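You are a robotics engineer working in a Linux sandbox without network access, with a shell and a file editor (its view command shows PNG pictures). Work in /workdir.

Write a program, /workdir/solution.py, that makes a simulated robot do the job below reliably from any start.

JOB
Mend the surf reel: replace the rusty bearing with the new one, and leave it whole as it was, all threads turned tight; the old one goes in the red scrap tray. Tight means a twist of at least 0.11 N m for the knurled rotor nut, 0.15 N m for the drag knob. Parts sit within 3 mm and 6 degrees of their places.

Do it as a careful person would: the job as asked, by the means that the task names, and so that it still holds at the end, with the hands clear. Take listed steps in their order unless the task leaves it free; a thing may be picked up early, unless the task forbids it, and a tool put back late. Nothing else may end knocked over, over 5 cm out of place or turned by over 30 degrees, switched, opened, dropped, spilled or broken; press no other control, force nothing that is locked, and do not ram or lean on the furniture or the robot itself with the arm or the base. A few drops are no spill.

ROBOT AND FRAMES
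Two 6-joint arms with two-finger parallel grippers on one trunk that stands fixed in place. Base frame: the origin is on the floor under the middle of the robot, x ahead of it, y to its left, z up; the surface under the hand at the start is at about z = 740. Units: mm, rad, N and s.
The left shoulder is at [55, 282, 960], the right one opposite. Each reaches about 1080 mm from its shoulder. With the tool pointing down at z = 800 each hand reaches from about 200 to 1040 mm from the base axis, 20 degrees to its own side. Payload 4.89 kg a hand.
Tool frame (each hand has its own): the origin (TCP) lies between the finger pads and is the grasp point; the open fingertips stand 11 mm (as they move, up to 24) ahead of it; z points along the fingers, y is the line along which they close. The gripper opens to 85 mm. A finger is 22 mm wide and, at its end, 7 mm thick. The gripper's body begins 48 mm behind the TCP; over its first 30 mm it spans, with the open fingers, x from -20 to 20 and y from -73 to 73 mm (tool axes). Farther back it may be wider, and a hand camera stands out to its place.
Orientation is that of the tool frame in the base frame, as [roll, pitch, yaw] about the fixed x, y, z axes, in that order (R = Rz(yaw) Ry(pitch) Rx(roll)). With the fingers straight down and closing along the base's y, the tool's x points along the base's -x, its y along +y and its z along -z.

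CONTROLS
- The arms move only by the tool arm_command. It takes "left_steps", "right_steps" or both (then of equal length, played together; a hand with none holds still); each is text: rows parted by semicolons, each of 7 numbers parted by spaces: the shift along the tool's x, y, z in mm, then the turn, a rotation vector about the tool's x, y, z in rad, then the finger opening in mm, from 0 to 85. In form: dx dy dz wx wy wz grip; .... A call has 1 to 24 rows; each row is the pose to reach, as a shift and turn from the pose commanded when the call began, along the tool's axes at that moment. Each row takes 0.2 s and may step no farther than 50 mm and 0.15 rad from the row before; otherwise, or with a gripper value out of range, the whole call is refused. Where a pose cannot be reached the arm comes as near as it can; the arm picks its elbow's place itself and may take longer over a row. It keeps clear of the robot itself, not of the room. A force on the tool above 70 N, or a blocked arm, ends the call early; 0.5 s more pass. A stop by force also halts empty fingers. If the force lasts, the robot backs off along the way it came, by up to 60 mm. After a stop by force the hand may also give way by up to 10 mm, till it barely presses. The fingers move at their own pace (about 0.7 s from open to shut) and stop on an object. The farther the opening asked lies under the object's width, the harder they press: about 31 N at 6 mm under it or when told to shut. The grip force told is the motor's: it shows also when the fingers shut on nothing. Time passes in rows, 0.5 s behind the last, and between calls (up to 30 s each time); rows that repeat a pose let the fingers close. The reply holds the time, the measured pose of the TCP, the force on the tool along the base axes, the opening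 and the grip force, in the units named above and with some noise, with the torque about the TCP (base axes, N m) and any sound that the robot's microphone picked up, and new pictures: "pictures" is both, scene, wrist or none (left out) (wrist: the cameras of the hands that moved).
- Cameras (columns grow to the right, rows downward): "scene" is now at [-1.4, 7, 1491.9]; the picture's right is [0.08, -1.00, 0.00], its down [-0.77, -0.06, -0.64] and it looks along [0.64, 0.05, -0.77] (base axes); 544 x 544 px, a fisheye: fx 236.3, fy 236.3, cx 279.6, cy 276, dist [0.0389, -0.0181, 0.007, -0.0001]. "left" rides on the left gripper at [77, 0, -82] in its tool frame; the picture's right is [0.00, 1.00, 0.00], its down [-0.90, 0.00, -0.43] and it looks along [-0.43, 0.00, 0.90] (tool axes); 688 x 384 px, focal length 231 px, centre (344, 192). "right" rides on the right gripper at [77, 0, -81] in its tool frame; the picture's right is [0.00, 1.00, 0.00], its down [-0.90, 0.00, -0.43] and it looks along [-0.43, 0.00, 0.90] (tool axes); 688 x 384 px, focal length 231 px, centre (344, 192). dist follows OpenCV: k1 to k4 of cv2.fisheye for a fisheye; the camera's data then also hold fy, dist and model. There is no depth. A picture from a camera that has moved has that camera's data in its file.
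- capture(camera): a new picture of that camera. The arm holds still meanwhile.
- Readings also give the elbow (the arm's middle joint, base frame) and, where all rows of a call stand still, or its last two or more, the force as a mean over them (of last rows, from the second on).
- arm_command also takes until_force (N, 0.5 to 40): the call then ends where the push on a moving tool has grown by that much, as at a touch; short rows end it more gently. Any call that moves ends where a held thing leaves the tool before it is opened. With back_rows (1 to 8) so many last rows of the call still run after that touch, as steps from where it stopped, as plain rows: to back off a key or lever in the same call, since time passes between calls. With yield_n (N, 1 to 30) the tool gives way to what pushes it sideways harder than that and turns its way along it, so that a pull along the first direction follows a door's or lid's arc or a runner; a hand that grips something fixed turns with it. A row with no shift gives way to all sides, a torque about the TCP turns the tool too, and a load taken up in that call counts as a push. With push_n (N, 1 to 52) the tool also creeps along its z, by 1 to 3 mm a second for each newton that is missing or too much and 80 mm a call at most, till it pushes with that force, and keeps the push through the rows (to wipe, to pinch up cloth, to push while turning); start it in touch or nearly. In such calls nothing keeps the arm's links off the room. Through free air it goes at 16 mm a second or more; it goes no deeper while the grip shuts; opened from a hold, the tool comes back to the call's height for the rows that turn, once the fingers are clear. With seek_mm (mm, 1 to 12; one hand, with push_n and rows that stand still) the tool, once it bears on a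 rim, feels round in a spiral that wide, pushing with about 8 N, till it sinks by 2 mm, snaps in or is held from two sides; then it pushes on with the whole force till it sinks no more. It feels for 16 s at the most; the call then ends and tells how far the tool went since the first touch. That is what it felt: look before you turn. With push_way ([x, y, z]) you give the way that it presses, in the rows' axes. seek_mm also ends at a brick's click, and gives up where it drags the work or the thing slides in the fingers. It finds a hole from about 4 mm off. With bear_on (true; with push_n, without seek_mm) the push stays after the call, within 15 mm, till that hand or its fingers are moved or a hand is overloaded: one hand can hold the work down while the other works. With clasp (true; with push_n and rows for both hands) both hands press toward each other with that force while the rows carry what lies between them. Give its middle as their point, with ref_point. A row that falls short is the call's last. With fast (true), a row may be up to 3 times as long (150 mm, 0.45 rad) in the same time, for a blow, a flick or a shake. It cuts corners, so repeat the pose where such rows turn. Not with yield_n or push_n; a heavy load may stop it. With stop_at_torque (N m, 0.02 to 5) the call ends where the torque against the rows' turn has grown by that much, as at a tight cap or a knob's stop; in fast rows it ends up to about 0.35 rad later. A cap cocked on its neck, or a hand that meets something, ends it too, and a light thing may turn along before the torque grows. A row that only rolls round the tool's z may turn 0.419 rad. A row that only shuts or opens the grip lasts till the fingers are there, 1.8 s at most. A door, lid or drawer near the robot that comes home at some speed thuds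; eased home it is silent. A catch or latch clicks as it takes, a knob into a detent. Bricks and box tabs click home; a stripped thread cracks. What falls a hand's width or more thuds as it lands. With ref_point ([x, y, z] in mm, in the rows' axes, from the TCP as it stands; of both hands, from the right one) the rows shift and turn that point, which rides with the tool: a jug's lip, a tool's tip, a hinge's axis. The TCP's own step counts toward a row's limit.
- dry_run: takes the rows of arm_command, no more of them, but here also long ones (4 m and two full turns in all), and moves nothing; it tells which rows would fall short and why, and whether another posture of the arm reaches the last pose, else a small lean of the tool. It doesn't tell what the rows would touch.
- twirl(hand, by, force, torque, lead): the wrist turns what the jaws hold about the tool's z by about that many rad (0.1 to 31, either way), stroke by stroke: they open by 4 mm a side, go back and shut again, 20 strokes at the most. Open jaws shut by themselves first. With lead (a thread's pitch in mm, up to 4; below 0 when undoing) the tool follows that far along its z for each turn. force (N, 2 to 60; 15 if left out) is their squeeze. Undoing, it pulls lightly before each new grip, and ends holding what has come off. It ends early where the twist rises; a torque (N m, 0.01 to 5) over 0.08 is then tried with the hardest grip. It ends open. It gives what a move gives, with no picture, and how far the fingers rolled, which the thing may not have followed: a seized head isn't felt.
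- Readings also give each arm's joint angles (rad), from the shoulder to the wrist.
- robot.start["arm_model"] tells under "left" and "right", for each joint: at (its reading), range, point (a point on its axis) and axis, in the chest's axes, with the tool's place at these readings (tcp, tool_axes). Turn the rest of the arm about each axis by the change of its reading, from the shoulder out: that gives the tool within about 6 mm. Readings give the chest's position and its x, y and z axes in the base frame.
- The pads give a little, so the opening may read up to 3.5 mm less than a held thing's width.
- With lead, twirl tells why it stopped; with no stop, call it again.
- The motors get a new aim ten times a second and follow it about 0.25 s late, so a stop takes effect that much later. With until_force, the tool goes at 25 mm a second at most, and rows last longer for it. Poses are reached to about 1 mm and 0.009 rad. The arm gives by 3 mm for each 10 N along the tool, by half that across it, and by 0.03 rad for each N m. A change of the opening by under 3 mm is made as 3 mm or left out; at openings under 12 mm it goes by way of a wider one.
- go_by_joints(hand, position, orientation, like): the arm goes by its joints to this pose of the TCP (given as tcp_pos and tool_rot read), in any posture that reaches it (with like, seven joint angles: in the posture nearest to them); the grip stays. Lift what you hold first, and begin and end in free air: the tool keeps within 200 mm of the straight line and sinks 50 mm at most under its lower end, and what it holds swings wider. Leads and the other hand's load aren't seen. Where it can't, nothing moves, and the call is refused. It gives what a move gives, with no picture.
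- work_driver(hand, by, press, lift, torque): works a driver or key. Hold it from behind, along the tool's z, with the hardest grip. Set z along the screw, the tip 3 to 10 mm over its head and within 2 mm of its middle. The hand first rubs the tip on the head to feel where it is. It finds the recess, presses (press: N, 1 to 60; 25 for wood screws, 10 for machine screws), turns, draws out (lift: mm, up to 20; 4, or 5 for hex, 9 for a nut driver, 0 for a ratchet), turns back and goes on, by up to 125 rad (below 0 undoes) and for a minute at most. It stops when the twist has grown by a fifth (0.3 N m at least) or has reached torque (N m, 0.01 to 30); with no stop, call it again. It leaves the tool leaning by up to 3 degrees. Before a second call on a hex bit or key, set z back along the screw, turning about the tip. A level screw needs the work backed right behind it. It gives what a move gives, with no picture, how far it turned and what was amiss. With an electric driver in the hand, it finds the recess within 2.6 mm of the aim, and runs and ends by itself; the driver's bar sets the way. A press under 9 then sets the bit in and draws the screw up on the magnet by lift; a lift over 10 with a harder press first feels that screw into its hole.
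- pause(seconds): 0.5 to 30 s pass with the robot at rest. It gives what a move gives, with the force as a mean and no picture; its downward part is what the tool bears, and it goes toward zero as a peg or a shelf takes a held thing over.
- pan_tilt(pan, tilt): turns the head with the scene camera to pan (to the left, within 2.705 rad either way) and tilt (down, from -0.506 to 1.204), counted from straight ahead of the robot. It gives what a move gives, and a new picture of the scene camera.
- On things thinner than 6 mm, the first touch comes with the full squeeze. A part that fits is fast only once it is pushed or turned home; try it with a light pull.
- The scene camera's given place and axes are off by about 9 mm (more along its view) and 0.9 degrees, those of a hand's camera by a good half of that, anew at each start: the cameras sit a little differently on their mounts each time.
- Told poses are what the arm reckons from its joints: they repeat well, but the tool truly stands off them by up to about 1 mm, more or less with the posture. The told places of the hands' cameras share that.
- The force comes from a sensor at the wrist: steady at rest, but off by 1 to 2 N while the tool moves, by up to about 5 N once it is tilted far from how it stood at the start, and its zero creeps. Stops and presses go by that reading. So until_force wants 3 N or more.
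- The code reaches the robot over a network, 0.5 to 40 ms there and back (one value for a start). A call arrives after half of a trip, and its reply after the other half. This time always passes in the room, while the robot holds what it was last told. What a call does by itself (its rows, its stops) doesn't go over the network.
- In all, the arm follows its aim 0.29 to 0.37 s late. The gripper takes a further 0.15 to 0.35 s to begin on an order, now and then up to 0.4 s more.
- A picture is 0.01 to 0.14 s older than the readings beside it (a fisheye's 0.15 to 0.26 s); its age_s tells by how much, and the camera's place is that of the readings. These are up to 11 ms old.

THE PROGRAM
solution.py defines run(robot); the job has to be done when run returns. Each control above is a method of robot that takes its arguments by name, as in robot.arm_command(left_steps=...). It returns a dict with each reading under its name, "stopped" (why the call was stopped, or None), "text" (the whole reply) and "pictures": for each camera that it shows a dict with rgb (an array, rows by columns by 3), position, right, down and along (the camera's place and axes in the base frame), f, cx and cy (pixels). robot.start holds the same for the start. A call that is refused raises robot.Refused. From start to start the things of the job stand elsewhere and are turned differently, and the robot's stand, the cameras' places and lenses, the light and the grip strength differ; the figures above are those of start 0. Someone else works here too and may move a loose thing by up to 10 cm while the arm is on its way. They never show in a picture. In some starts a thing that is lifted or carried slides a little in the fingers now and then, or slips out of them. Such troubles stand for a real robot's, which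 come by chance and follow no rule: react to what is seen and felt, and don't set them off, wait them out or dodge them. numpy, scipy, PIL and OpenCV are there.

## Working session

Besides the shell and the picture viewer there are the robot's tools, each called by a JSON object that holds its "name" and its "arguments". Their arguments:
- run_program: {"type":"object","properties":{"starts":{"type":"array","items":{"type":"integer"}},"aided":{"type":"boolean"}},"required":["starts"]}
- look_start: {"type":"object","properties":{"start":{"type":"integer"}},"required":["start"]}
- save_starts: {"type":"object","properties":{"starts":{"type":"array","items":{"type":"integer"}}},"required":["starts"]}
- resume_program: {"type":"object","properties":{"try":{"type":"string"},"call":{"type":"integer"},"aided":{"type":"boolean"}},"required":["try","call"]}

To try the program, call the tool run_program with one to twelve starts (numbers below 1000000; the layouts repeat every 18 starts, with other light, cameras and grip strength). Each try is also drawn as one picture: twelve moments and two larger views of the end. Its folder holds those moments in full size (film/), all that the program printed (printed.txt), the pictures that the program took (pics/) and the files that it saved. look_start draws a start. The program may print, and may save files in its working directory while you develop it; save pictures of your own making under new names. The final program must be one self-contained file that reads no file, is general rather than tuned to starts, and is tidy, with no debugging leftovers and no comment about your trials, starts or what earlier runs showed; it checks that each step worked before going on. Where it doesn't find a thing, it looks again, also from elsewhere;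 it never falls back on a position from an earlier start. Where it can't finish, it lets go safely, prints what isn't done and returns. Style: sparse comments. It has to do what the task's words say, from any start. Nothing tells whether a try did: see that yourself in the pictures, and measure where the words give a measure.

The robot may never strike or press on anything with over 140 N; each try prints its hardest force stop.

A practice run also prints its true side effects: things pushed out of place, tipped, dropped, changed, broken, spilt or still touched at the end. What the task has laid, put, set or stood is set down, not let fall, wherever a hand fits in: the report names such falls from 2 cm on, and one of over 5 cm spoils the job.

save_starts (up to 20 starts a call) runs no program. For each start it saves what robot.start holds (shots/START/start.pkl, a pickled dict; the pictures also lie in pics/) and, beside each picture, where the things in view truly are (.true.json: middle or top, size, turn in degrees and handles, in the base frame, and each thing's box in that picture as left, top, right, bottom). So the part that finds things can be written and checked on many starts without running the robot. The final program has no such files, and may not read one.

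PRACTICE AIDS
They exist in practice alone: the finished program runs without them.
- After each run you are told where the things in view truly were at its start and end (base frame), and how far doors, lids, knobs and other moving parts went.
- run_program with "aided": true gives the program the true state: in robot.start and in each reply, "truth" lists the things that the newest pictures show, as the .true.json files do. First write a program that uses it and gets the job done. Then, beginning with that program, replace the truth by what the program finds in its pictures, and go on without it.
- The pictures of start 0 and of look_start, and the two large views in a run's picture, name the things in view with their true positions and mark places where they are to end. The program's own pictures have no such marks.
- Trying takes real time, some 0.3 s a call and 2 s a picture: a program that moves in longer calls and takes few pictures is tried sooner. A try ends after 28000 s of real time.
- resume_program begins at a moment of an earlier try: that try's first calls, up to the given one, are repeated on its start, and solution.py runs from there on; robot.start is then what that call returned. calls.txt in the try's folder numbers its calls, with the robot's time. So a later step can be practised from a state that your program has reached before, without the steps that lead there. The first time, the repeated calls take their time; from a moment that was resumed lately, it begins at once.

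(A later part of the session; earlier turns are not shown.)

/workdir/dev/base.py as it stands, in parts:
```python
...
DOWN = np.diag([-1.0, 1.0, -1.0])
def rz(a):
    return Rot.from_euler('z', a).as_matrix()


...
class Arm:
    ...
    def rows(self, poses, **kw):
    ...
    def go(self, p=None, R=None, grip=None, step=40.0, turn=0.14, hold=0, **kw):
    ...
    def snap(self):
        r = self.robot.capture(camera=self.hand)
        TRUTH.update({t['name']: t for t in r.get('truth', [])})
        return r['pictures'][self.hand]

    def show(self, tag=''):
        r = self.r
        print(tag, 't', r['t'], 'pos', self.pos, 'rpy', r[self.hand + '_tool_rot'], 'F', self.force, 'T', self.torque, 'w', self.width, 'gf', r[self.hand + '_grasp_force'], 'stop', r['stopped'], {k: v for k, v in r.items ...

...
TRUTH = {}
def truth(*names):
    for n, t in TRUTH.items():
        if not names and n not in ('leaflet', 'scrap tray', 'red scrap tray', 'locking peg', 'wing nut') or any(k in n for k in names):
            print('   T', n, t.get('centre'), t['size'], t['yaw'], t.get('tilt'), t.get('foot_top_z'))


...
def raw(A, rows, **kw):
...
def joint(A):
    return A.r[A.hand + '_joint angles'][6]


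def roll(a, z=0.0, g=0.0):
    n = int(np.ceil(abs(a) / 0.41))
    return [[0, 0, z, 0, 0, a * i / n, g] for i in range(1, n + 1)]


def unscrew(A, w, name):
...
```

{"name": "resume_program", "arguments": {"try": "010_start0", "call": 213, "aided": true}}

```text
start 0: the program ran to its end; ended at 448 s after 108 calls; force stops 0; side effects: sr nut is still touched; picture: runs/011_start0/film.png
truly, at the start (base frame, mm): new bearing middle [533.0, 24.0, 744.0], turned 53.0 degrees; rotor middle [600.0, -100.0, 866.0], turned -90.0 degrees; reel spool middle [592.0, -100.0, 879.0], turned -90.0 degrees; drag knob middle [592.0, -100.0, 913.0], turned -90.0 degrees; red scrap tray top [622.0, 140.0, 744.0], turned -90.0 degrees; scrap tray middle [622.0, 140.0, 752.0], turned -90.0 degrees; leaflet middle [800.0, 24.0, 883.0], turned -87.0 degrees
truly, at the end (base frame, mm): new bearing middle [592.0, -100.0, 842.0], turned 52.0 degrees; rotor middle [600.0, -99.0, 872.0], turned -90.0 degrees; click ratchet middle [520.0, -261.0, 743.0], turned -89.0 degrees; spool spacer middle [521.0, -331.0, 743.0], turned -89.0 degrees; reel spool middle [600.0, -310.0, 762.0], turned -89.0 degrees; knurled rotor nut middle [592.0, -100.0, 868.0], turned 26.0 degrees; drag knob middle [689.0, -300.0, 752.0], turned -146.0 degrees; rusty bearing middle [622.0, 140.0, 748.0], turned -90.0 degrees; red scrap tray top [622.0, 140.0, 744.0], turned -90.0 degrees; leaflet middle [800.0, 24.0, 883.0], turned -87.0 degrees; scrap tray middle [622.0, 140.0, 752.0], turned -90.0 degrees; locking peg middle [405.0, 508.0, 750.0], turned 0.0 degrees; locking peg middle [505.0, 508.0, 750.0], turned 0.0 degrees; wing nut middle [320.0, 508.0, 750.0], turned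 0.0 degrees
 t 398.0 pos [591.7 -99.1 891.4] rpy [3.136, 0.0, 3.141] F [ 0.2 -0.1  1.1] T [-0.01  0.    0.03] w 78.0 gf 30.7 stop stopped in row 7 (right hand): the force on the tool changed by as much as was asked; the commanded pose now lies on the row's line, as far along as the tool got {}
   T rotor [600.0, -99.0, 872.0] [78.0, 69.0, 74.0] -90.0 0 [835.0, 908.0]
   T knurled rotor nut [450.0, -260.0, 747.0] [25.0, 25.0, 15.0] -153.0 0 [740.0, 755.0]
   T rotor [600.0, -99.0, 872.0] [78.0, 69.0, 74.0] -90.0 0 [835.0, 908.0]
   T knurled rotor nut [450.0, -260.0, 747.0] [25.0, 25.0, 15.0] -153.0 0 [740.0, 755.0]
nut grip t 415.6 pos [ 450.6 -260.5  772.9] rpy [-3.138, 0.003, -3.138] F [-0.1 -0.5  0.7] T [0.04 0.01 0.03] w 24.9 gf 27.6 stop None {}
over t 420.2 pos [ 591.7 -100.4  950.2] rpy [3.136, 0.002, 3.136] F [0.  0.5 0. ] T [-0.08 -0.02  0.04] w 24.9 gf 27.7 stop None {}
   T knurled rotor nut [591.0, -101.0, 925.0] [25.0, 25.0, 15.0] -154.0 0 [917.0, 932.0]
   T wing nut [320.0, 508.0, 750.0] [42.0, 15.0, 21.0] 0.0 0 [740.0, 761.0]
on shaft t 423.2 pos [ 591.7 -100.   905.5] rpy [3.136, 0.002, 3.136] F [-0.3 -0.1  0.1] T [ 0.02 -0.02  0.03] w 24.9 gf 27.8 stop None {}
   T knurled rotor nut [592.0, -100.0, 880.0] [25.0, 25.0, 15.0] -154.0 0 [872.0, 888.0]
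   T wing nut [320.0, 508.0, 750.0] [42.0, 15.0, 21.0] 0.0 0 [740.0, 761.0]
  probe nut collar 3 start [-0.4  2.8  0.1] end [-0.1  2.9 -2. ] F [ 0.3 -0.2  0.5] STOP
  probe nut collar 2.3 start [-0.2  2.1 -0.4] end [-0.2  2.3 -2.2] F [0.5 0.  1. ] STOP
  probe nut collar 1.7 start [-0.1  2.1 -0.5] end [ 0.   2.4 -5.9] F [ 0.1 -0.1 -0.1] in
  probe nut pinion 1.2 start [-0.1  1.2  0.3] end [-0.2  0.5 -4.5] F [ 0.5 -0.5  0.6] STOP
  probe nut pinion 0.6 start [0.8 1.3 0.3] end [ 0.4  0.6 -3.9] F [-0.2 -0.4  0.6] STOP
  probe nut pinion 0 start [0.5 1.  0. ] end [ 0.3  0.8 -3.7] F [ 0.  -0.6  1. ] STOP
   T knurled rotor nut [592.0, -100.0, 872.0] [25.0, 25.0, 15.0] 27.0 3 [863.0, 880.0]
   T wing nut [320.0, 508.0, 750.0] [42.0, 15.0, 21.0] 0.0 0 [740.0, 761.0]
nut seated t 448.5 pos [591.8 -99.2 893.9] rpy [-3.141, 0.007, 0.035] F [ 0.6 -0.2  0.7] T [0.04 0.05 0.06] w 24.9 gf 27.6 stop stopped in row 6 (right hand): the force on the tool changed by as much as was asked; the commanded pose now lies on the row's line, as far along as the tool got {}
   T knurled rotor nut [592.0, -100.0, 868.0] [25.0, 25.0, 15.0] 26.0 1 [860.0, 876.0]
   T wing nut [320.0, 508.0, 750.0] [42.0, 15.0, 21.0] 0.0 0 [740.0, 761.0]
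```

```bash
cd /workdir; cut -c1-150 runs/011_start0/printed.txt | head -52;  tail -2 runs/011_start0/calls.txt
```

```text
  probe collar 3 start [-0.5  2.5 -0.4] end [-0.3  2.4 -2.4] F [ 0.5 -0.4  0.6] STOP
  probe collar 2.3 start [-0.2  2.6 -0.5] end [-0.4  2.4 -2.3] F [ 0.  -0.8  1.1] STOP
  probe collar 1.7 start [ 0.6  1.8 -0.7] end [ 0.7  2.  -2.3] F [ 0.  -0.1  1. ] STOP
  probe collar 1.2 start [-0.4  1.1 -0.5] end [-0.5  1.  -6.4] F [ 0.7 -0.5  0.1] in
  probe pinion 1.8 start [-0.5  1.9 -0.4] end [-0.4  1.8 -0.5] F [ 0.9 -0.7  0.6] STOP
  probe pinion 1.4 start [-0.4  1.8 -0.5] end [-0.4  1.7 -0.5] F [ 0.5 -1.1  0.6] STOP
  probe pinion 1.0 start [ 0.1  0.8 -0.3] end [ 0.1  0.8 -0.4] F [1.  0.6 0.9] STOP
  probe pinion 0.6 start [ 0.2  0.9 -0.4] end [ 0.2  1.  -0.4] F [0.  0.1 0.5] STOP
  probe pinion 0.3 start [ 0.1  0.7 -0.5] end [ 0.1  0.7 -0.5] F [0.6 0.  0.5] STOP
  probe pinion 0 start [ 0.   0.3 -0.5] end [ 0.   0.3 -0.4] F [0.9 2.9 0.2] STOP
   T new bearing [592.0, -100.0, 868.0] [28.0, 28.0, 9.0] 53.0 1 [864.0, 873.0]
down t 352.7 pos [582.6 -99.6 891.4] rpy [3.135, 0.384, -3.141] F [0.9 3.  0.4] T [ 0.12 -0.06  0.12] w 27.6 gf 26.6 stop stopped in row 3 (right hand
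   T new bearing [592.0, -100.0, 868.0] [28.0, 28.0, 9.0] 53.0 1 [864.0, 873.0]
push t 353.9 pos [ 582.7 -100.2  875.2] rpy [3.133, 0.396, 3.14] F [ 0.7  2.3 15.5] T [ 0.14 -0.14  0.12] w 27.6 gf 26.3 stop None {}
   T new bearing [592.0, -100.0, 852.0] [28.0, 28.0, 9.0] 53.0 1 [847.0, 857.0]
push t 355.2 pos [ 582.8 -100.1  873.1] rpy [3.133, 0.396, 3.14] F [ 0.4  1.3 16.4] T [ 0.11 -0.09  0.11] w 27.6 gf 26.8 stop None {}
   T new bearing [592.0, -100.0, 850.0] [28.0, 28.0, 9.0] 52.0 1 [845.0, 855.0]
push t 356.5 pos [ 582.9 -100.1  870.4] rpy [3.135, 0.394, 3.14] F [ 0.8  1.6 16.4] T [ 0.08 -0.07  0.09] w 27.6 gf 26.7 stop None {}
   T new bearing [592.0, -100.0, 848.0] [28.0, 28.0, 9.0] 52.0 1 [843.0, 852.0]
push t 357.7 pos [582.5 -99.8 868.8] rpy [3.135, 0.394, 3.14] F [ 0.8  0.9 16.4] T [ 0.17 -0.09  0.13] w 27.6 gf 26.8 stop None {}
   T new bearing [592.0, -100.0, 846.0] [28.0, 28.0, 9.0] 52.0 1 [841.0, 851.0]
push t 359.0 pos [ 582.6 -100.1  866.3] rpy [3.135, 0.394, 3.14] F [ 0.8  1.7 16.6] T [ 0.07 -0.1   0.09] w 27.6 gf 26.9 stop None {}
   T new bearing [592.0, -100.0, 844.0] [28.0, 28.0, 9.0] 52.0 1 [839.0, 848.0]
   T new bearing [592.0, -100.0, 843.0] [28.0, 28.0, 9.0] 52.0 1 [839.0, 848.0]
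touch top t 367.8 pos [592.2 -99.4 872. ] rpy [3.14, 0.0, -3.14] F [-0.2  0.1  1.1] T [ 0.   -0.02  0.02] w 14.4 gf 0.0 stop stopped in row 3 (right h
press t 370.5 pos [592.6 -99.2 870.8] rpy [3.14, 0.002, -3.14] F [-2.5 -1.2 15.9] T [0.02 0.11 0.03] w 14.4 gf 0.1 stop None {}
   T new bearing [592.0, -100.0, 842.0] [28.0, 28.0, 9.0] 52.0 0 [838.0, 847.0]
rotor grip t 380.0 pos [ 460.  -149.8  796.7] rpy [3.136, 0.0, 3.133] F [-0.2 -0.2  1.2] T [ 0.03 -0.02  0.04] w 78.0 gf 30.4 stop None {}
over t 384.1 pos [ 591.9 -100.5  974.6] rpy [-3.138, 0.0, -3.141] F [0.  0.  0.5] T [0.   0.   0.03] w 78.0 gf 31.0 stop None {}
   T rotor [600.0, -101.0, 955.0] [78.0, 69.0, 74.0] -90.0 1 [918.0, 992.0]
   T knurled rotor nut [450.0, -260.0, 747.0] [25.0, 25.0, 15.0] -153.0 0 [740.0, 755.0]
on shaft t 387.8 pos [ 592.2 -100.3  914.7] rpy [-3.138, 0.0, -3.141] F [-0.1 -0.5  0. ] T [ 0.07 -0.01  0.04] w 78.0 gf 30.8 stop None {}
   T rotor [600.0, -101.0, 895.0] [78.0, 69.0, 74.0] -90.0 1 [858.0, 932.0]
   T knurled rotor nut [450.0, -260.0, 747.0] [25.0, 25.0, 15.0] -153.0 0 [740.0, 755.0]
  probe rotor collar 3 start [-0.3  2.8 -0.1] end [-0.3  2.8 -0.2] F [ 0.3 -0.2  0.6] STOP
  probe rotor collar 2.3 start [-0.4  1.8 -0.7] end [-0.2  1.7 -4.8] F [0.5 0.3 0.5] in
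  probe rotor pinion 1.8 start [-0.2  1.8  0.2] end [-0.1  1.2 -6.1] F [-0.8 -3.7  1.3] in
down t 398.0 pos [591.7 -99.1 891.4] rpy [3.136, 0.0, 3.141] F [ 0.2 -0.1  1.1] T [-0.01  0.    0.03] w 78.0 gf 30.7 stop stopped in row 7 (right hand
   T rotor [600.0, -99.0, 872.0] [78.0, 69.0, 74.0] -90.0 0 [835.0, 908.0]
   T knurled rotor nut [450.0, -260.0, 747.0] [25.0, 25.0, 15.0] -153.0 0 [740.0, 755.0]
   T rotor [600.0, -99.0, 872.0] [78.0, 69.0, 74.0] -90.0 0 [835.0, 908.0]
   T knurled rotor nut [450.0, -260.0, 747.0] [25.0, 25.0, 15.0] -153.0 0 [740.0, 755.0]
nut grip t 415.6 pos [ 450.6 -260.5  772.9] rpy [-3.138, 0.003, -3.138] F [-0.1 -0.5  0.7] T [0.04 0.01 0.03] w 24.9 gf 27.6 stop None {}
over t 420.2 pos [ 591.7 -100.4  950.2] rpy [3.136, 0.002, 3.136] F [0.  0.5 0. ] T [-0.08 -0.02  0.04] w 24.9 gf 27.7 stop None {}
   T knurled rotor nut [591.0, -101.0, 925.0] [25.0, 25.0, 15.0] -154.0 0 [917.0, 932.0]
   T wing nut [320.0, 508.0, 750.0] [42.0, 15.0, 21.0] 0.0 0 [740.0, 761.0]
on shaft t 423.2 pos [ 591.7 -100.   905.5] rpy [3.136, 0.002, 3.136] F [-0.3 -0.1  0.1] T [ 0.02 -0.02  0.03] w 24.9 gf 27.8 stop None {}
   T knurled rotor nut [592.0, -100.0, 880.0] [25.0, 25.0, 15.0] -154.0 0 [872.0, 888.0]
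   T wing nut [320.0, 508.0, 750.0] [42.0, 15.0, 21.0] 0.0 0 [740.0, 761.0]
  probe nut collar 3 start [-0.4  2.8  0.1] end [-0.1  2.9 -2. ] F [ 0.3 -0.2  0.5] STOP
  probe nut collar 2.3 start [-0.2  2.1 -0.4] end [-0.2  2.3 -2.2] F [0.5 0.  1. ] STOP
  probe nut collar 1.7 start [-0.1  2.1 -0.5] end [ 0.   2.4 -5.9] F [ 0.1 -0.1 -0.1] in
320 448.5 s arm_command
321 448.5 s capture
```

```bash
cd /workdir; cat dev/base.py > solution.py; cat >> solution.py <<'EOF'

def tz(A):
    return A.torque[2]

def run(robot):
    L, A = Arm(robot, 'left'), Arm(robot, 'right')
    c = np.array([592,-100,0.])
    A.go(c + [0,0,885], DOWN, hold=1); A.show('at nut')
    raw(A, [[0,0,0,0,0,0,15]] * 2); print('rest', tz(A))
    for i in range(8):
        raw(A, [[0,0,0,0,0,-0.05,15]] * 2); print('undo', -0.05 * (i + 1), tz(A), A.force)
    for i in range(9):
        raw(A, [[0,0,0,0,0,0.05,15]] * 2); print('redo', -0.4 + 0.05 * (i + 1), tz(A), A.force)
    raw(A, [[0,0,0,0,0,0,33]])
    ok = unscrew(A, 25, 'nut'); print(ok); A.snap(); truth('nut')
    raw(A, [[0,0,-8,0,0,0,15]] * 2)
    A.go(A.p - [0,0,14], until_force=4, step=1.5); A.show('touch'); A.snap(); truth('nut')
    for k in range(9):
        f0 = tz(A)
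        raw(A, [[0,0,0,0,0,0,15], [0,0,1.2,0,0,0,15]])
        if k < 5:
            raw(A, roll(2.85 - joint(A), 0, 15), stop_at_torque=0.08)
        else:
            while joint(A) < 2.7:
                n = min(24, int((2.85 - joint(A)) / 0.14))
                raw(A, [[0,0,0,0,0,0.14 * (i + 1),15] for i in range(n)], stop_at_torque=0.08)
                if A.r['stopped']: break
        A.show('stroke %d' % k); print(joint(A)); A.snap(); truth('nut')
        if A.r['stopped']: break
        raw(A, [[0,0,-0.3,0,0,0,15], [0,0,-0.3,0,0,0,33]])
        raw(A, roll(-2.85 - joint(A), 0, 33))
    for i in range(25):
        raw(A, [[0,0,0,0,0,0.04,15]] * 2); print('tight', 0.04 * (i + 1), joint(A), tz(A), A.force, A.r['text'][-60:] if 'sound' in A.r['text'] else '')
        if joint(A) > 2.95: break
    A.snap(); truth('nut')
EOF
```

```text
(no output)
```

{"name": "resume_program", "arguments": {"try": "008_start0", "call": 89, "aided": true}}

```text
start 0: the program ran to its end; ended at 344 s after 104 calls; force stops 0; side effects: sr nut is still touched; picture: runs/012_start0/film.png
truly, at the start (base frame, mm): new bearing middle [533.0, 24.0, 744.0], turned 53.0 degrees; rotor middle [600.0, -100.0, 866.0], turned -90.0 degrees; reel spool middle [592.0, -100.0, 879.0], turned -90.0 degrees; drag knob middle [592.0, -100.0, 913.0], turned -90.0 degrees; red scrap tray top [622.0, 140.0, 744.0], turned -90.0 degrees; scrap tray middle [622.0, 140.0, 752.0], turned -90.0 degrees; leaflet middle [800.0, 24.0, 883.0], turned -87.0 degrees
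truly, at the end (base frame, mm): new bearing middle [533.0, 24.0, 744.0], turned 53.0 degrees; rotor middle [600.0, -100.0, 866.0], turned -90.0 degrees; click ratchet middle [520.0, -261.0, 743.0], turned -89.0 degrees; spool spacer middle [521.0, -331.0, 743.0], turned -89.0 degrees; reel spool middle [600.0, -310.0, 762.0], turned -89.0 degrees; knurled rotor nut middle [592.0, -100.0, 862.0], turned 26.0 degrees; drag knob middle [689.0, -300.0, 752.0], turned -146.0 degrees; red scrap tray top [622.0, 140.0, 744.0], turned -90.0 degrees; leaflet middle [800.0, 24.0, 883.0], turned -87.0 degrees; scrap tray middle [622.0, 140.0, 752.0], turned -90.0 degrees
y [3.142, -0.002, 0.62] F [-0.5  0.2  0.5] T [ 0.03 -0.05  0.03] w 24.9 gf 28.1 stop None {}
2.847
   T knurled rotor nut [592.0, -100.0, 866.0] [25.0, 25.0, 15.0] 94.0 0 [858.0, 873.0]
stroke 2 t 263.2 pos [592.  -99.9 889.4] rpy [3.142, -0.004, 0.608] F [0.3 0.  3.8] T [-0.02  0.08  0.05] w 24.9 gf 27.6 stop None {}
2.857
   T knurled rotor nut [592.0, -100.0, 865.0] [25.0, 25.0, 15.0] 127.0 0 [857.0, 872.0]
stroke 3 t 274.1 pos [ 591.7 -100.   888.5] rpy [3.141, -0.002, 0.613] F [ 0.3 -0.1  0.8] T [0.05 0.06 0.04] w 24.9 gf 27.3 stop None {}
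2.854
   T knurled rotor nut [592.0, -100.0, 864.0] [25.0, 25.0, 15.0] 161.0 0 [857.0, 872.0]
stroke 4 t 285.5 pos [592.4 -99.6 887.4] rpy [3.141, -0.002, 0.613] F [ 0.8 -0.5  0.7] T [0.04 0.06 0.03] w 24.3 gf 26.8 stop None {}
2.854
   T knurled rotor nut [592.0, -100.0, 863.0] [25.0, 25.0, 15.0] -166.0 0 [856.0, 871.0]
stroke 5 t 303.9 pos [592.2 -99.7 886.5] rpy [3.141, -0.005, 0.719] F [ 0.1 -0.3  0.5] T [0.01 0.02 0.06] w 24.3 gf 27.8 stop None {}
2.747
   T knurled rotor nut [592.0, -100.0, 862.0] [25.0, 25.0, 15.0] -126.0 0 [855.0, 870.0]
stroke 6 t 317.7 pos [592.  -99.7 885.8] rpy [3.14, 0.003, 3.024] F [ 0.5 -0.1  1. ] T [ 0.02  0.03 -0.08] w 24.9 gf 28.4 stop stopped in row 24 (right hand): the torque grew by the amount asked; the commanded pose is now the measured one {}
0.442
   T knurled rotor nut [592.0, -100.0, 862.0] [25.0, 25.0, 15.0] 45.0 0 [854.0, 869.0]
tight 0.04 0.471 0.14 [0.  0.1 0.5] 
tight 0.08 0.511 0.15 [ 0.1 -0.1  0.3] 
tight 0.12 0.548 0.17 [ 0.3 -0.2  0.3] 
tight 0.16 0.588 0.16 [ 0.2 -0.1  0.4] 
tight 0.2 0.63 0.21 [0.2 0.  0.5] 
tight 0.24 0.668 0.24 [ 0.4 -0.2  0.8] 
tight 0.28 0.709 0.24 [ 0.4 -0.3  0.2] 
tight 0.32 0.747 0.22 [ 0.3 -0.4  0.5] 
tight 0.36 0.784 0.34 [0.  0.  0.3] 
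tight 0.4 0.822 0.33 [ 0.4 -0.1  0.4] 
tight 0.44 0.866 0.28 [ 0.3 -0.1  0.5] 
tight 0.48 0.906 0.25 [ 0.1 -0.3  0.1] 
tight 0.52 0.946 0.24 [ 0.7 -0.5  0.5] 
tight 0.56 0.984 0.19 [ 0.4 -0.3  0.4] 
tight 0.6 1.028 0.16 [ 0.3 -0.4  0.4] 
tight 0.64 1.068 0.12 [ 0.1 -0.4  0.2] 
tight 0.68 1.112 0.11 [0.4 0.1 0.2] 
tight 0.72 1.15 0.18 [ 0.7 -0.1  0.7] 
tight 0.76 1.187 0.27 [ 0.4 -0.2  0.4] 
tight 0.8 1.223 0.37 [ 0.2 -0.1  0.6] 
tight 0.84 1.264 0.41 [ 0.4 -0.9  0.3] 
tight 0.88 1.3 0.33 [ 0.6 -0.3  0.8] 
tight 0.92 1.346 0.33 [ 0.1 -0.1  0.4] 
tight 0.96 1.384 0.3 [0.  0.4 0.3] 
tight 1.0 1.426 0.26 [ 0.2 -0.9  0.3] 
   T knurled rotor nut [592.0, -100.0, 862.0] [25.0, 25.0, 15.0] 26.0 0 [854.0, 869.0]
```

```bash
cd /workdir; cut -c1-150 runs/012_start0/printed.txt | grep -v '^\[\]' | head -42
```

```text
at nut t 147.3 pos [ 591.8 -100.1  885.3] rpy [3.14, 0.0, 3.14] F [0.3 0.1 0.7] T [-0.01  0.02  0.05] w 33.3 gf 0.1 stop None {}
rest 0.06
undo -0.05 -0.15 [0.2 0.2 0.6]
undo -0.1 -0.15 [0.5 0.2 1. ]
undo -0.15000000000000002 -0.14 [ 0.2 -0.4  0.6]
undo -0.2 -0.14 [ 0.  -0.2  0.7]
undo -0.25 -0.12 [0.4 0.  0.7]
undo -0.30000000000000004 -0.09 [ 0.  -0.4  0.6]
undo -0.35000000000000003 -0.06 [0.2 0.2 1. ]
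undo -0.4 -0.05 [ 0.1 -0.5  0.7]
redo -0.35000000000000003 0.12 [ 0.1 -0.3  0.4]
redo -0.30000000000000004 0.14 [ 0.1 -0.1  0.5]
redo -0.25 0.16 [0.5 0.6 0.5]
redo -0.2 0.2 [0.2 0.2 0.2]
redo -0.15000000000000002 0.2 [0.  0.3 0.9]
redo -0.09999999999999998 0.22 [0.2 0.3 0.4]
redo -0.04999999999999999 0.22 [ 0.6 -0.2  0.7]
redo 0.0 0.23 [ 0.5 -0.2  0.9]
redo 0.04999999999999999 0.23 [ 0.7 -0.2  1. ]
stroke 0 t 175.0 pos [591.9 -99.8 886.5] rpy [-3.138, 0.0, 0.037] F [ 0.6  0.5 -5.7] T [-0.03  0.    0.02] w 24.0 gf 26.0 stop None {}
[{'name': 'knurled rotor nut', 'centre': [592.0, -100.0, 863.0], 'size': [25.0, 25.0, 15.0], 'yaw': -133.0, 'tilt': 0, 'foot_top_z': [855.0, 870.0]}]
stroke 1 t 184.8 pos [592.1 -99.7 887.1] rpy [-3.138, 0.0, 0.03] F [ 0.   0.4 -5.6] T [-0.05 -0.04  0.02] w 24.3 gf 24.3 stop None {}
[{'name': 'knurled rotor nut', 'centre': [592.0, -100.0, 864.0], 'size': [25.0, 25.0, 15.0], 'yaw': -166.0, 'tilt': 0, 'foot_top_z': [856.0, 871.0]}]
stroke 2 t 194.3 pos [592.2 -99.7 888.1] rpy [-3.138, 0.0, 0.033] F [ 0.4  0.9 -5.5] T [-0.11 -0.01  0.01] w 24.3 gf 27.9 stop None {}
[{'name': 'knurled rotor nut', 'centre': [592.0, -100.0, 864.0], 'size': [25.0, 25.0, 15.0], 'yaw': 161.0, 'tilt': 0, 'foot_top_z': [857.0, 872.0]}]
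stroke 3 t 204.1 pos [591.9 -99.8 889.1] rpy [-3.14, 0.0, 0.03] F [ 0.5  0.3 -5.4] T [-0.04  0.02  0.03] w 24.9 gf 27.9 stop None {}
[{'name': 'knurled rotor nut', 'centre': [592.0, -100.0, 865.0], 'size': [25.0, 25.0, 15.0], 'yaw': 128.0, 'tilt': 0, 'foot_top_z': [858.0, 873.0]}]
stroke 4 t 214.1 pos [591.9 -99.8 889.6] rpy [-3.14, 0.0, 0.033] F [ 0.   0.4 -5.5] T [-0.08 -0.03  0.01] w 24.9 gf 27.9 stop None {}
[{'name': 'knurled rotor nut', 'centre': [592.0, -100.0, 866.0], 'size': [25.0, 25.0, 15.0], 'yaw': 95.0, 'tilt': 0, 'foot_top_z': [859.0, 874.0]}]
stroke 5 t 223.8 pos [592.1 -99.7 890.7] rpy [-3.14, 0.0, 0.035] F [ 0.4  0.1 -5.8] T [-0.01  0.03  0.02] w 24.9 gf 27.7 stop None {}
[{'name': 'knurled rotor nut', 'centre': [592.0, -100.0, 867.0], 'size': [25.0, 25.0, 15.0], 'yaw': 61.0, 'tilt': 0, 'foot_top_z': [860.0, 875.0]}]
stroke 6 t 234.0 pos [592.  -99.6 893.4] rpy [-3.136, 0.002, 0.033] F [ 0.1  0.1 -0.2] T [-0.02  0.    0.02] w 24.9 gf 27.6 stop None {}
[{'name': 'knurled rotor nut', 'centre': [592.0, -100.0, 870.0], 'size': [25.0, 25.0, 15.0], 'yaw': 28.0, 'tilt': 0, 'foot_top_z': [862.0, 877.0]}]
True
   T knurled rotor nut [592.0, -100.0, 870.0] [25.0, 25.0, 15.0] 28.0 0 [862.0, 877.0]
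touch t 237.4 pos [591.9 -99.9 891.8] rpy [-3.138, 0.002, 0.033] F [ 0.4 -0.2  1.2] T [0.02 0.   0.02] w 24.9 gf 27.2 stop stopped in row 9 (right han
   T knurled rotor nut [592.0, -100.0, 868.0] [25.0, 25.0, 15.0] 27.0 0 [860.0, 875.0]
stroke 0 t 243.6 pos [591.9 -99.6 890.8] rpy [3.14, -0.005, 0.618] F [-0.2  0.4  0.6] T [-0.01 -0.01  0.06] w 24.9 gf 27.4 stop None {}
2.848
   T knurled rotor nut [592.0, -100.0, 867.0] [25.0, 25.0, 15.0] 61.0 0 [859.0, 874.0]
stroke 1 t 253.4 pos [591.9 -99.8 890.1] rpy [3.142, -0.002, 0.62] F [-0.5  0.2  0.5] T [ 0.03 -0.05  0.03] w 24.9 gf 28.1 stop None {}
2.847
```

```bash
cd /workdir; cat dev/base.py > solution.py; cat >> solution.py <<'EOF'

def err(A, p, R):
    return np.round(A.pos - p, 2), np.round(Rot.from_matrix(A.rot @ R.T).as_rotvec() * 1000, 0)

def run(robot):
    L, A = Arm(robot, 'left'), Arm(robot, 'right')
    A.R = DOWN.copy()
    p = np.array([592,-100,960.])
    A.go(p, DOWN, hold=1)
    for ax in (0, 1):
        out = []
        for d in [0.25 * i for i in range(1, 9)] + [2 - 0.25 * i for i in range(1, 9)]:
            q = p.copy(); q[ax] += d
            A.go(q); out.append('%.2f:%s' % (d, np.round(A.pos - p, 1)))
        print(ax, ' '.join(out))
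    rng = np.random.default_rng(0)
    for i in range(14):
        q = p + [*rng.uniform(-0.6, 0.6, 2), 0] if i > 3 else p
        A.rows([(q + [0,0,6], DOWN, 85)] * 2 + [(q + [0,0,3], DOWN, 85), (q, DOWN, 85), (q, DOWN, 85)])
        e1 = err(A, q, DOWN)
        A.go(q - [0,0,3], step=1.5, until_force=4)
        print(np.round(q - p, 2), *e1, '| then', *err(A, q - [0,0,3], DOWN))
    for i in range(6):
        q = p + [*rng.uniform(-0.6, 0.6, 2), 0] if i > 1 else p
        A.go(q + [0,0,6]); A.go(q, step=0.5, hold=1)
        print('slow', np.round(q - p, 2), *err(A, q, DOWN))
EOF
```

```text
(no output)
```

{"name": "run_program", "arguments": {"starts": [0,3]}}

```text
start 0: the program ran to its end; ended at 92 s after 73 calls; force stops 0; side effects: none; picture: runs/013_start0/film.png
truly, at the start (base frame, mm): new bearing middle [533.0, 24.0, 744.0], turned 53.0 degrees; rotor middle [600.0, -100.0, 866.0], turned -90.0 degrees; reel spool middle [592.0, -100.0, 879.0], turned -90.0 degrees; drag knob middle [592.0, -100.0, 913.0], turned -90.0 degrees; red scrap tray top [622.0, 140.0, 744.0], turned -90.0 degrees; scrap tray middle [622.0, 140.0, 752.0], turned -90.0 degrees; leaflet middle [800.0, 24.0, 883.0], turned -87.0 degrees
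truly, at the end (base frame, mm): new bearing middle [533.0, 24.0, 744.0], turned 53.0 degrees; rotor middle [600.0, -100.0, 866.0], turned -90.0 degrees; reel spool middle [592.0, -100.0, 879.0], turned -90.0 degrees; drag knob middle [592.0, -100.0, 913.0], turned -90.0 degrees; red scrap tray top [622.0, 140.0, 744.0], turned -90.0 degrees; leaflet middle [800.0, 24.0, 883.0], turned -87.0 degrees; scrap tray middle [622.0, 140.0, 752.0], turned -90.0 degrees
0 0.25:[ 0.1  0.1 -0.2] 0.50:[-0.1  0.2 -0.1] 0.75:[-0.1  0.2 -0.2] 1.00:[-0.1  0.2 -0.2] 1.25:[ 0.9  0.3 -0.2] 1.50:[ 0.9  0.3 -0.2] 1.75:[ 0.9  0.3 -0.2] 2.00:[ 0.9  0.3 -0.2] 1.75:[ 0.9  0.3 -0.2] 1.50:[ 0.9  0.3 -0.2] 1.25:[ 0.9  0.3 -0.2] 1.00:[ 0.9  0.3 -0.2] 0.75:[ 0.3  0.5 -0.2] 0.50:[ 0.4  0.4 -0.3] 0.25:[ 0.4  0.4 -0.3] 0.00:[ 0.4  0.4 -0.3]
1 0.25:[ 0.4  0.4 -0.3] 0.50:[ 0.4  0.4 -0.3] 0.75:[ 0.   1.3 -0.2] 1.00:[ 0.1  1.4 -0.2] 1.25:[ 0.1  1.4 -0.2] 1.50:[ 0.1  1.4 -0.2] 1.75:[ 0.1  1.4 -0.2] 2.00:[ 0.2  2.  -0.3] 1.75:[ 0.2  2.1 -0.3] 1.50:[ 0.   1.4 -0.3] 1.25:[ 0.   1.4 -0.3] 1.00:[ 0.   1.4 -0.3] 0.75:[ 0.   1.4 -0.3] 0.50:[ 0.   1.4 -0.3] 0.25:[ 0.3  0.3 -0.3] 0.00:[ 0.3  0.3 -0.3]
[0. 0. 0.] [0.3 0.3 0.1] [ 2. -0. -1.] | then [0.2 0.3 0.7] [ 2. -0. -1.]
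[0. 0. 0.] [-0.1  0.4 -0.1] [ 2. -0. -1.] | then [0.2 0.5 0.1] [ 2. -0. -1.]
[0. 0. 0.] [-0.3  0.4  0.2] [ 2. -0. -1.] | then [ 0.   0.4 -0.1] [ 2. -0. -1.]
[0. 0. 0.] [-0.5  0.6  0. ] [ 2. -0. -1.] | then [-0.3  0.5  0.4] [ 2. -0. -1.]
[ 0.16 -0.28  0.  ] [ 0.14  0.68 -0.2 ] [ 2. -0. -1.] | then [0.54 0.78 0.  ] [ 2. -0. -1.]
[-0.55 -0.58  0.  ] [-0.25 -0.02 -0.1 ] [ 2. -0. -1.] | then [-0.25 -0.02  0.  ] [ 2. -0. -1.]
[0.38 0.5  0.  ] [-0.58 -0.2   0.5 ] [ 2. -0. -1.] | then [-0.58  0.1  -0.2 ] [ 2. -0. -1.]
[0.13 0.28 0.  ] [-0.43  0.22  0.1 ] [ 2. -0. -1.] | then [-0.33  0.22  0.2 ] [ 2. -0. -1.]
[0.05 0.52 0.  ] [-0.45 -0.12  0.4 ] [ 2. -0. -1.] | then [-0.55  0.18  0.  ] [ 2. -0. -1.]
[ 0.38 -0.6   0.  ] [0.02 0.3  0.4 ] [ 2. -0. -1.] | then [0.32 0.2  0.2 ] [ 2. -0. -1.]
[ 0.43 -0.56  0.  ] [-0.33  0.26  0.4 ] [ 2. -0. -1.] | then [0.07 0.46 0.1 ] [ 2. -0. -1.]
[ 0.28 -0.39  0.  ] [-0.28  0.19  0.3 ] [ 2. -0. -1.] | then [0.02 0.29 0.2 ] [ 2. -0. -1.]
[0.44 0.05 0.  ] [-0.64  0.35  0.  ] [ 2. -0. -1.] | then [ 0.06  0.35 -0.2 ] [ 2. -0. -1.]
[-0.24 -0.09  0.  ] [-0.36  0.39  0.  ] [ 2. -0. -1.] | then [-0.36  0.29  0.  ] [ 2. -0. -1.]
slow [0. 0. 0.] [-0.1  0.1  0. ] [ 2. -0. -1.]
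slow [0. 0. 0.] [0.1 0.3 0.1] [ 2. -0. -1.]
slow [-0.57 -0.45  0.  ] [-0.13  0.55  0.4 ] [ 2. -0. -1.]
slow [0.2  0.18 0.  ] [-0.3   0.02 -0.3 ] [ 2. -0. -1.]
slow [ 0.14 -0.14  0.  ] [-0.24  0.64 -0.2 ] [ 2. -0. -1.]
slow [0.6  0.58 0.  ] [ 0.   -0.28  0.1 ] [ 2. -0. -1.]

start 3: the program ran to its end; ended at 95 s after 73 calls; force stops 0; side effects: none; picture: runs/013_start3/film.png
truly, at the start (base frame, mm): new bearing middle [698.0, 196.0, 744.0], turned -127.0 degrees; rotor middle [700.0, -100.0, 866.0], turned -90.0 degrees; reel spool middle [692.0, -100.0, 879.0], turned -90.0 degrees; drag knob middle [692.0, -100.0, 913.0], turned -90.0 degrees; red scrap tray top [687.0, 86.0, 744.0], turned 150.0 degrees; locking peg middle [505.0, 508.0, 750.0], turned 0.0 degrees; locking peg middle [605.0, 508.0, 750.0], turned 0.0 degrees; scrap tray middle [687.0, 86.0, 752.0], turned 150.0 degrees; wing nut middle [420.0, 508.0, 750.0], turned 0.0 degrees
truly, at the end (base frame, mm): new bearing middle [698.0, 196.0, 744.0], turned -127.0 degrees; rotor middle [700.0, -100.0, 866.0], turned -90.0 degrees; reel spool middle [692.0, -100.0, 879.0], turned -90.0 degrees; drag knob middle [692.0, -100.0, 913.0], turned -90.0 degrees; red scrap tray top [687.0, 86.0, 744.0], turned 150.0 degrees; scrap tray middle [687.0, 86.0, 752.0], turned 150.0 degrees; leaflet middle [916.0, 5.0, 883.0], turned -90.0 degrees; locking peg middle [505.0, 508.0, 750.0], turned 0.0 degrees; locking peg middle [605.0, 508.0, 750.0], turned 0.0 degrees; wing nut middle [420.0, 508.0, 750.0], turned 0.0 degrees
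0 0.25:[ 0.2 -0.2 -0.1] 0.50:[ 0.  -0.1  0. ] 0.75:[ 0.1 -0.1  0. ] 1.00:[1.2 0.  0.2] 1.25:[1.2 0.  0.2] 1.50:[1.2 0.  0.2] 1.75:[1.2 0.  0.2] 2.00:[1.2 0.  0.2] 1.75:[1.2 0.  0.2] 1.50:[1.2 0.  0.2] 1.25:[1.2 0.  0.2] 1.00:[1.2 0.  0.2] 0.75:[1.2 0.  0.2] 0.50:[ 0.3  0.  -0.1] 0.25:[ 0.3  0.  -0.1] 0.00:[ 0.3  0.  -0.1]
1 0.25:[ 0.3  0.  -0.1] 0.50:[ 0.3  0.  -0.1] 0.75:[ 0.3  0.  -0.1] 1.00:[0.  0.9 0. ] 1.25:[0.  0.9 0. ] 1.50:[0.  0.9 0. ] 1.75:[0.  0.9 0. ] 2.00:[0.  0.9 0. ] 1.75:[0.  0.9 0. ] 1.50:[0.  0.9 0. ] 1.25:[0.  0.9 0. ] 1.00:[0.  0.9 0. ] 0.75:[0.  0.9 0. ] 0.50:[ 0.1  0.  -0.1] 0.25:[ 0.   0.2 -0.2] 0.00:[ 0.   0.2 -0.1]
[0. 0. 0.] [-0.1  0.2 -0.1] [0. 0. 0.] | then [0.1 0.4 0.1] [0. 0. 0.]
[0. 0. 0.] [-0.1  0.1 -0.3] [0. 0. 0.] | then [-0.2  0.3  0.4] [0. 0. 0.]
[0. 0. 0.] [0.1 0.3 0. ] [0. 0. 0.] | then [-0.1  0.3  0.1] [0. 0. 0.]
[0. 0. 0.] [-0.4 -0.3 -0.2] [0. 0. 0.] | then [-0.2 -0.3 -0.1] [0. 0. 0.]
[ 0.16 -0.28  0.  ] [-0.16 -0.12 -0.2 ] [0. 0. 0.] | then [ 0.04 -0.12  0.  ] [0. 0. 0.]
[-0.55 -0.58  0.  ] [-0.45  0.18  0.4 ] [0. 0. 0.] | then [-0.25  0.18  0.4 ] [0. 0. 0.]
[0.38 0.5  0.  ] [-0.18  0.2   0.4 ] [0. 0. 0.] | then [ 0.02  0.   -0.1 ] [0. 0. 0.]
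[0.13 0.28 0.  ] [-0.23 -0.68 -0.6 ] [0. 0. 0.] | then [-0.13 -0.48 -0.1 ] [0. 0. 0.]
[0.05 0.52 0.  ] [-0.35  0.08 -0.3 ] [0. 0. 0.] | then [-0.15  0.38  0.1 ] [0. 0. 0.]
[ 0.38 -0.6   0.  ] [0.02 0.1  0.  ] [0. 0. 0.] | then [-0.08  0.2   0.3 ] [0. 0. 0.]
[ 0.43 -0.56  0.  ] [-0.33 -0.04 -0.1 ] [0. 0. 0.] | then [-0.23 -0.04  0.2 ] [0. 0. 0.]
[ 0.28 -0.39  0.  ] [ 0.62 -0.21  0.  ] [0. 0. 0.] | then [ 0.22 -0.31  0.1 ] [0. 0. 0.]
[0.44 0.05 0.  ] [-0.04 -0.55 -0.1 ] [0. 0. 0.] | then [-0.14 -0.55  0.2 ] [0. 0. 0.]
[-0.24 -0.09  0.  ] [ 0.24 -0.51  0.4 ] [0. 0. 0.] | then [ 0.54 -0.61  0.4 ] [0. 0. 0.]
slow [0. 0. 0.] [-0.4 -0.4  0.2] [0. 0. 0.]
slow [0. 0. 0.] [-0.3 -0.6  0. ] [0. 0. 0.]
slow [-0.57 -0.45  0.  ] [-0.13  0.05 -0.1 ] [0. 0. 0.]
slow [0.2  0.18 0.  ] [-0.1  -0.68 -0.3 ] [0. 0. 0.]
slow [ 0.14 -0.14  0.  ] [-0.24 -0.36 -0.1 ] [0. 0. 0.]
slow [0.6  0.58 0.  ] [-0.4  -0.28  0.  ] [0. 0. 0.]
```

```bash
cd /workdir; cat runs/013_start0/printed.txt
```

```text
0 0.25:[ 0.1  0.1 -0.2] 0.50:[-0.1  0.2 -0.1] 0.75:[-0.1  0.2 -0.2] 1.00:[-0.1  0.2 -0.2] 1.25:[ 0.9  0.3 -0.2] 1.50:[ 0.9  0.3 -0.2] 1.75:[ 0.9  0.3 -0.2] 2.00:[ 0.9  0.3 -0.2] 1.75:[ 0.9  0.3 -0.2] 1.50:[ 0.9  0.3 -0.2] 1.25:[ 0.9  0.3 -0.2] 1.00:[ 0.9  0.3 -0.2] 0.75:[ 0.3  0.5 -0.2] 0.50:[ 0.4  0.4 -0.3] 0.25:[ 0.4  0.4 -0.3] 0.00:[ 0.4  0.4 -0.3]
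1 0.25:[ 0.4  0.4 -0.3] 0.50:[ 0.4  0.4 -0.3] 0.75:[ 0.   1.3 -0.2] 1.00:[ 0.1  1.4 -0.2] 1.25:[ 0.1  1.4 -0.2] 1.50:[ 0.1  1.4 -0.2] 1.75:[ 0.1  1.4 -0.2] 2.00:[ 0.2  2.  -0.3] 1.75:[ 0.2  2.1 -0.3] 1.50:[ 0.   1.4 -0.3] 1.25:[ 0.   1.4 -0.3] 1.00:[ 0.   1.4 -0.3] 0.75:[ 0.   1.4 -0.3] 0.50:[ 0.   1.4 -0.3] 0.25:[ 0.3  0.3 -0.3] 0.00:[ 0.3  0.3 -0.3]
[0. 0. 0.] [0.3 0.3 0.1] [ 2. -0. -1.] | then [0.2 0.3 0.7] [ 2. -0. -1.]
[0. 0. 0.] [-0.1  0.4 -0.1] [ 2. -0. -1.] | then [0.2 0.5 0.1] [ 2. -0. -1.]
[0. 0. 0.] [-0.3  0.4  0.2] [ 2. -0. -1.] | then [ 0.   0.4 -0.1] [ 2. -0. -1.]
[0. 0. 0.] [-0.5  0.6  0. ] [ 2. -0. -1.] | then [-0.3  0.5  0.4] [ 2. -0. -1.]
[ 0.16 -0.28  0.  ] [ 0.14  0.68 -0.2 ] [ 2. -0. -1.] | then [0.54 0.78 0.  ] [ 2. -0. -1.]
[-0.55 -0.58  0.  ] [-0.25 -0.02 -0.1 ] [ 2. -0. -1.] | then [-0.25 -0.02  0.  ] [ 2. -0. -1.]
[0.38 0.5  0.  ] [-0.58 -0.2   0.5 ] [ 2. -0. -1.] | then [-0.58  0.1  -0.2 ] [ 2. -0. -1.]
[0.13 0.28 0.  ] [-0.43  0.22  0.1 ] [ 2. -0. -1.] | then [-0.33  0.22  0.2 ] [ 2. -0. -1.]
[0.05 0.52 0.  ] [-0.45 -0.12  0.4 ] [ 2. -0. -1.] | then [-0.55  0.18  0.  ] [ 2. -0. -1.]
[ 0.38 -0.6   0.  ] [0.02 0.3  0.4 ] [ 2. -0. -1.] | then [0.32 0.2  0.2 ] [ 2. -0. -1.]
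[ 0.43 -0.56  0.  ] [-0.33  0.26  0.4 ] [ 2. -0. -1.] | then [0.07 0.46 0.1 ] [ 2. -0. -1.]
[ 0.28 -0.39  0.  ] [-0.28  0.19  0.3 ] [ 2. -0. -1.] | then [0.02 0.29 0.2 ] [ 2. -0. -1.]
[0.44 0.05 0.  ] [-0.64  0.35  0.  ] [ 2. -0. -1.] | then [ 0.06  0.35 -0.2 ] [ 2. -0. -1.]
[-0.24 -0.09  0.  ] [-0.36  0.39  0.  ] [ 2. -0. -1.] | then [-0.36  0.29  0.  ] [ 2. -0. -1.]
slow [0. 0. 0.] [-0.1  0.1  0. ] [ 2. -0. -1.]
slow [0. 0. 0.] [0.1 0.3 0.1] [ 2. -0. -1.]
slow [-0.57 -0.45  0.  ] [-0.13  0.55  0.4 ] [ 2. -0. -1.]
slow [0.2  0.18 0.  ] [-0.3   0.02 -0.3 ] [ 2. -0. -1.]
slow [ 0.14 -0.14  0.  ] [-0.24  0.64 -0.2 ] [ 2. -0. -1.]
slow [0.6  0.58 0.  ] [ 0.   -0.28  0.1 ] [ 2. -0. -1.]
```

```bash
cd /workdir; cat dev/base.py > solution.py; cat >> solution.py <<'EOF'
import json
def T(r, name):
    for t in r.get('truth', []):
        if t['name'] == name: return t

def run(robot):
    L, A = Arm(robot, 'left'), Arm(robot, 'right')
    A.R = DOWN.copy()
    c = np.array(T(robot.start, 'drag knob')['centre']); c[2] = 0
    log = []
    def snap(tag):
        A.snap(); log.append((tag, A.pos.tolist(), A.rot.tolist(), {n: t for n, t in TRUTH.items()}))
    L.go([420, 420, 1200], DOWN)
    A.go(c + [0, -120, 1120], DOWN, hold=1); snap('over')
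    A.go(c + [0, 170, 1120], DOWN, hold=1); snap('over')
    b0 = TRUTH['new bearing']['centre']; t0 = TRUTH['red scrap tray']['top']
    for d, yaw in (([0,0,1050],0), ([50,70,970],0), ([50,-70,970],0), ([0,0,950],-1.57), ([0,0,950],0), ([0,0,950],1.57)):
        A.go(c + d, rz(yaw) @ DOWN, hold=1); snap('cal')
    A.go(c + [0,0,990], DOWN)
    def rep(tag):
        t = T(A.r, 'new bearing'); tr = T(A.r, 'red scrap tray')
        if t: print(tag, A.r['t'], np.round(np.array(t['centre']) - A.pos, 1), t['yaw'], t['tilt'], 'w', A.width, 'tray', tr and np.array(tr['top']) - t0, A.r['stopped'] or '', [(k, v) for k, v in A.r.items() if 'sound' in k or 'hear' in k])
    for k in range(3):
        for i in range(3):
            b = np.array(TRUTH['new bearing']['centre'], float)
            A.go([b[0], b[1], 990], DOWN, grip=60)
            A.go([b[0], b[1], 860], DOWN, hold=1); snap('bearing'); rep('above')
            if np.linalg.norm(TRUTH['new bearing']['centre'] - b) < 3: break
            print('MOVED', b, TRUTH['new bearing']['centre']); A.go([b[0], b[1], 990])
        A.go([b[0], b[1], 785], grip=45); rep('near')
        r = A.go([b[0], b[1], 765.5], until_force=6); rep('at')
        A.go(grip=18, hold=1); rep('grip'); snap('grip')
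        if A.width < 25:
            A.go([b[0], b[1], 990], grip=60); snap('miss'); continue
        for q in ([b[0], b[1], 800], [b[0], b[1], 960], c + [0,0,960], c + [-80,-150,960], c + [-80,-150,800]):
            A.go(q, hold=1); rep('carry')
            if A.r['stopped'] or A.width < 25: print(A.r['text'][-200:]); break
        snap('held')
        if A.width > 25:
            A.go(c + [-80,-150,772]); A.go(c + [-80,-150,760], until_force=3, step=2); rep('down')
        A.go(grip=45, hold=1); A.go([*A.p[:2], 990]); snap('after')
    json.dump(log, open('log.json', 'w'))
EOF
```

```text
(no output)
```

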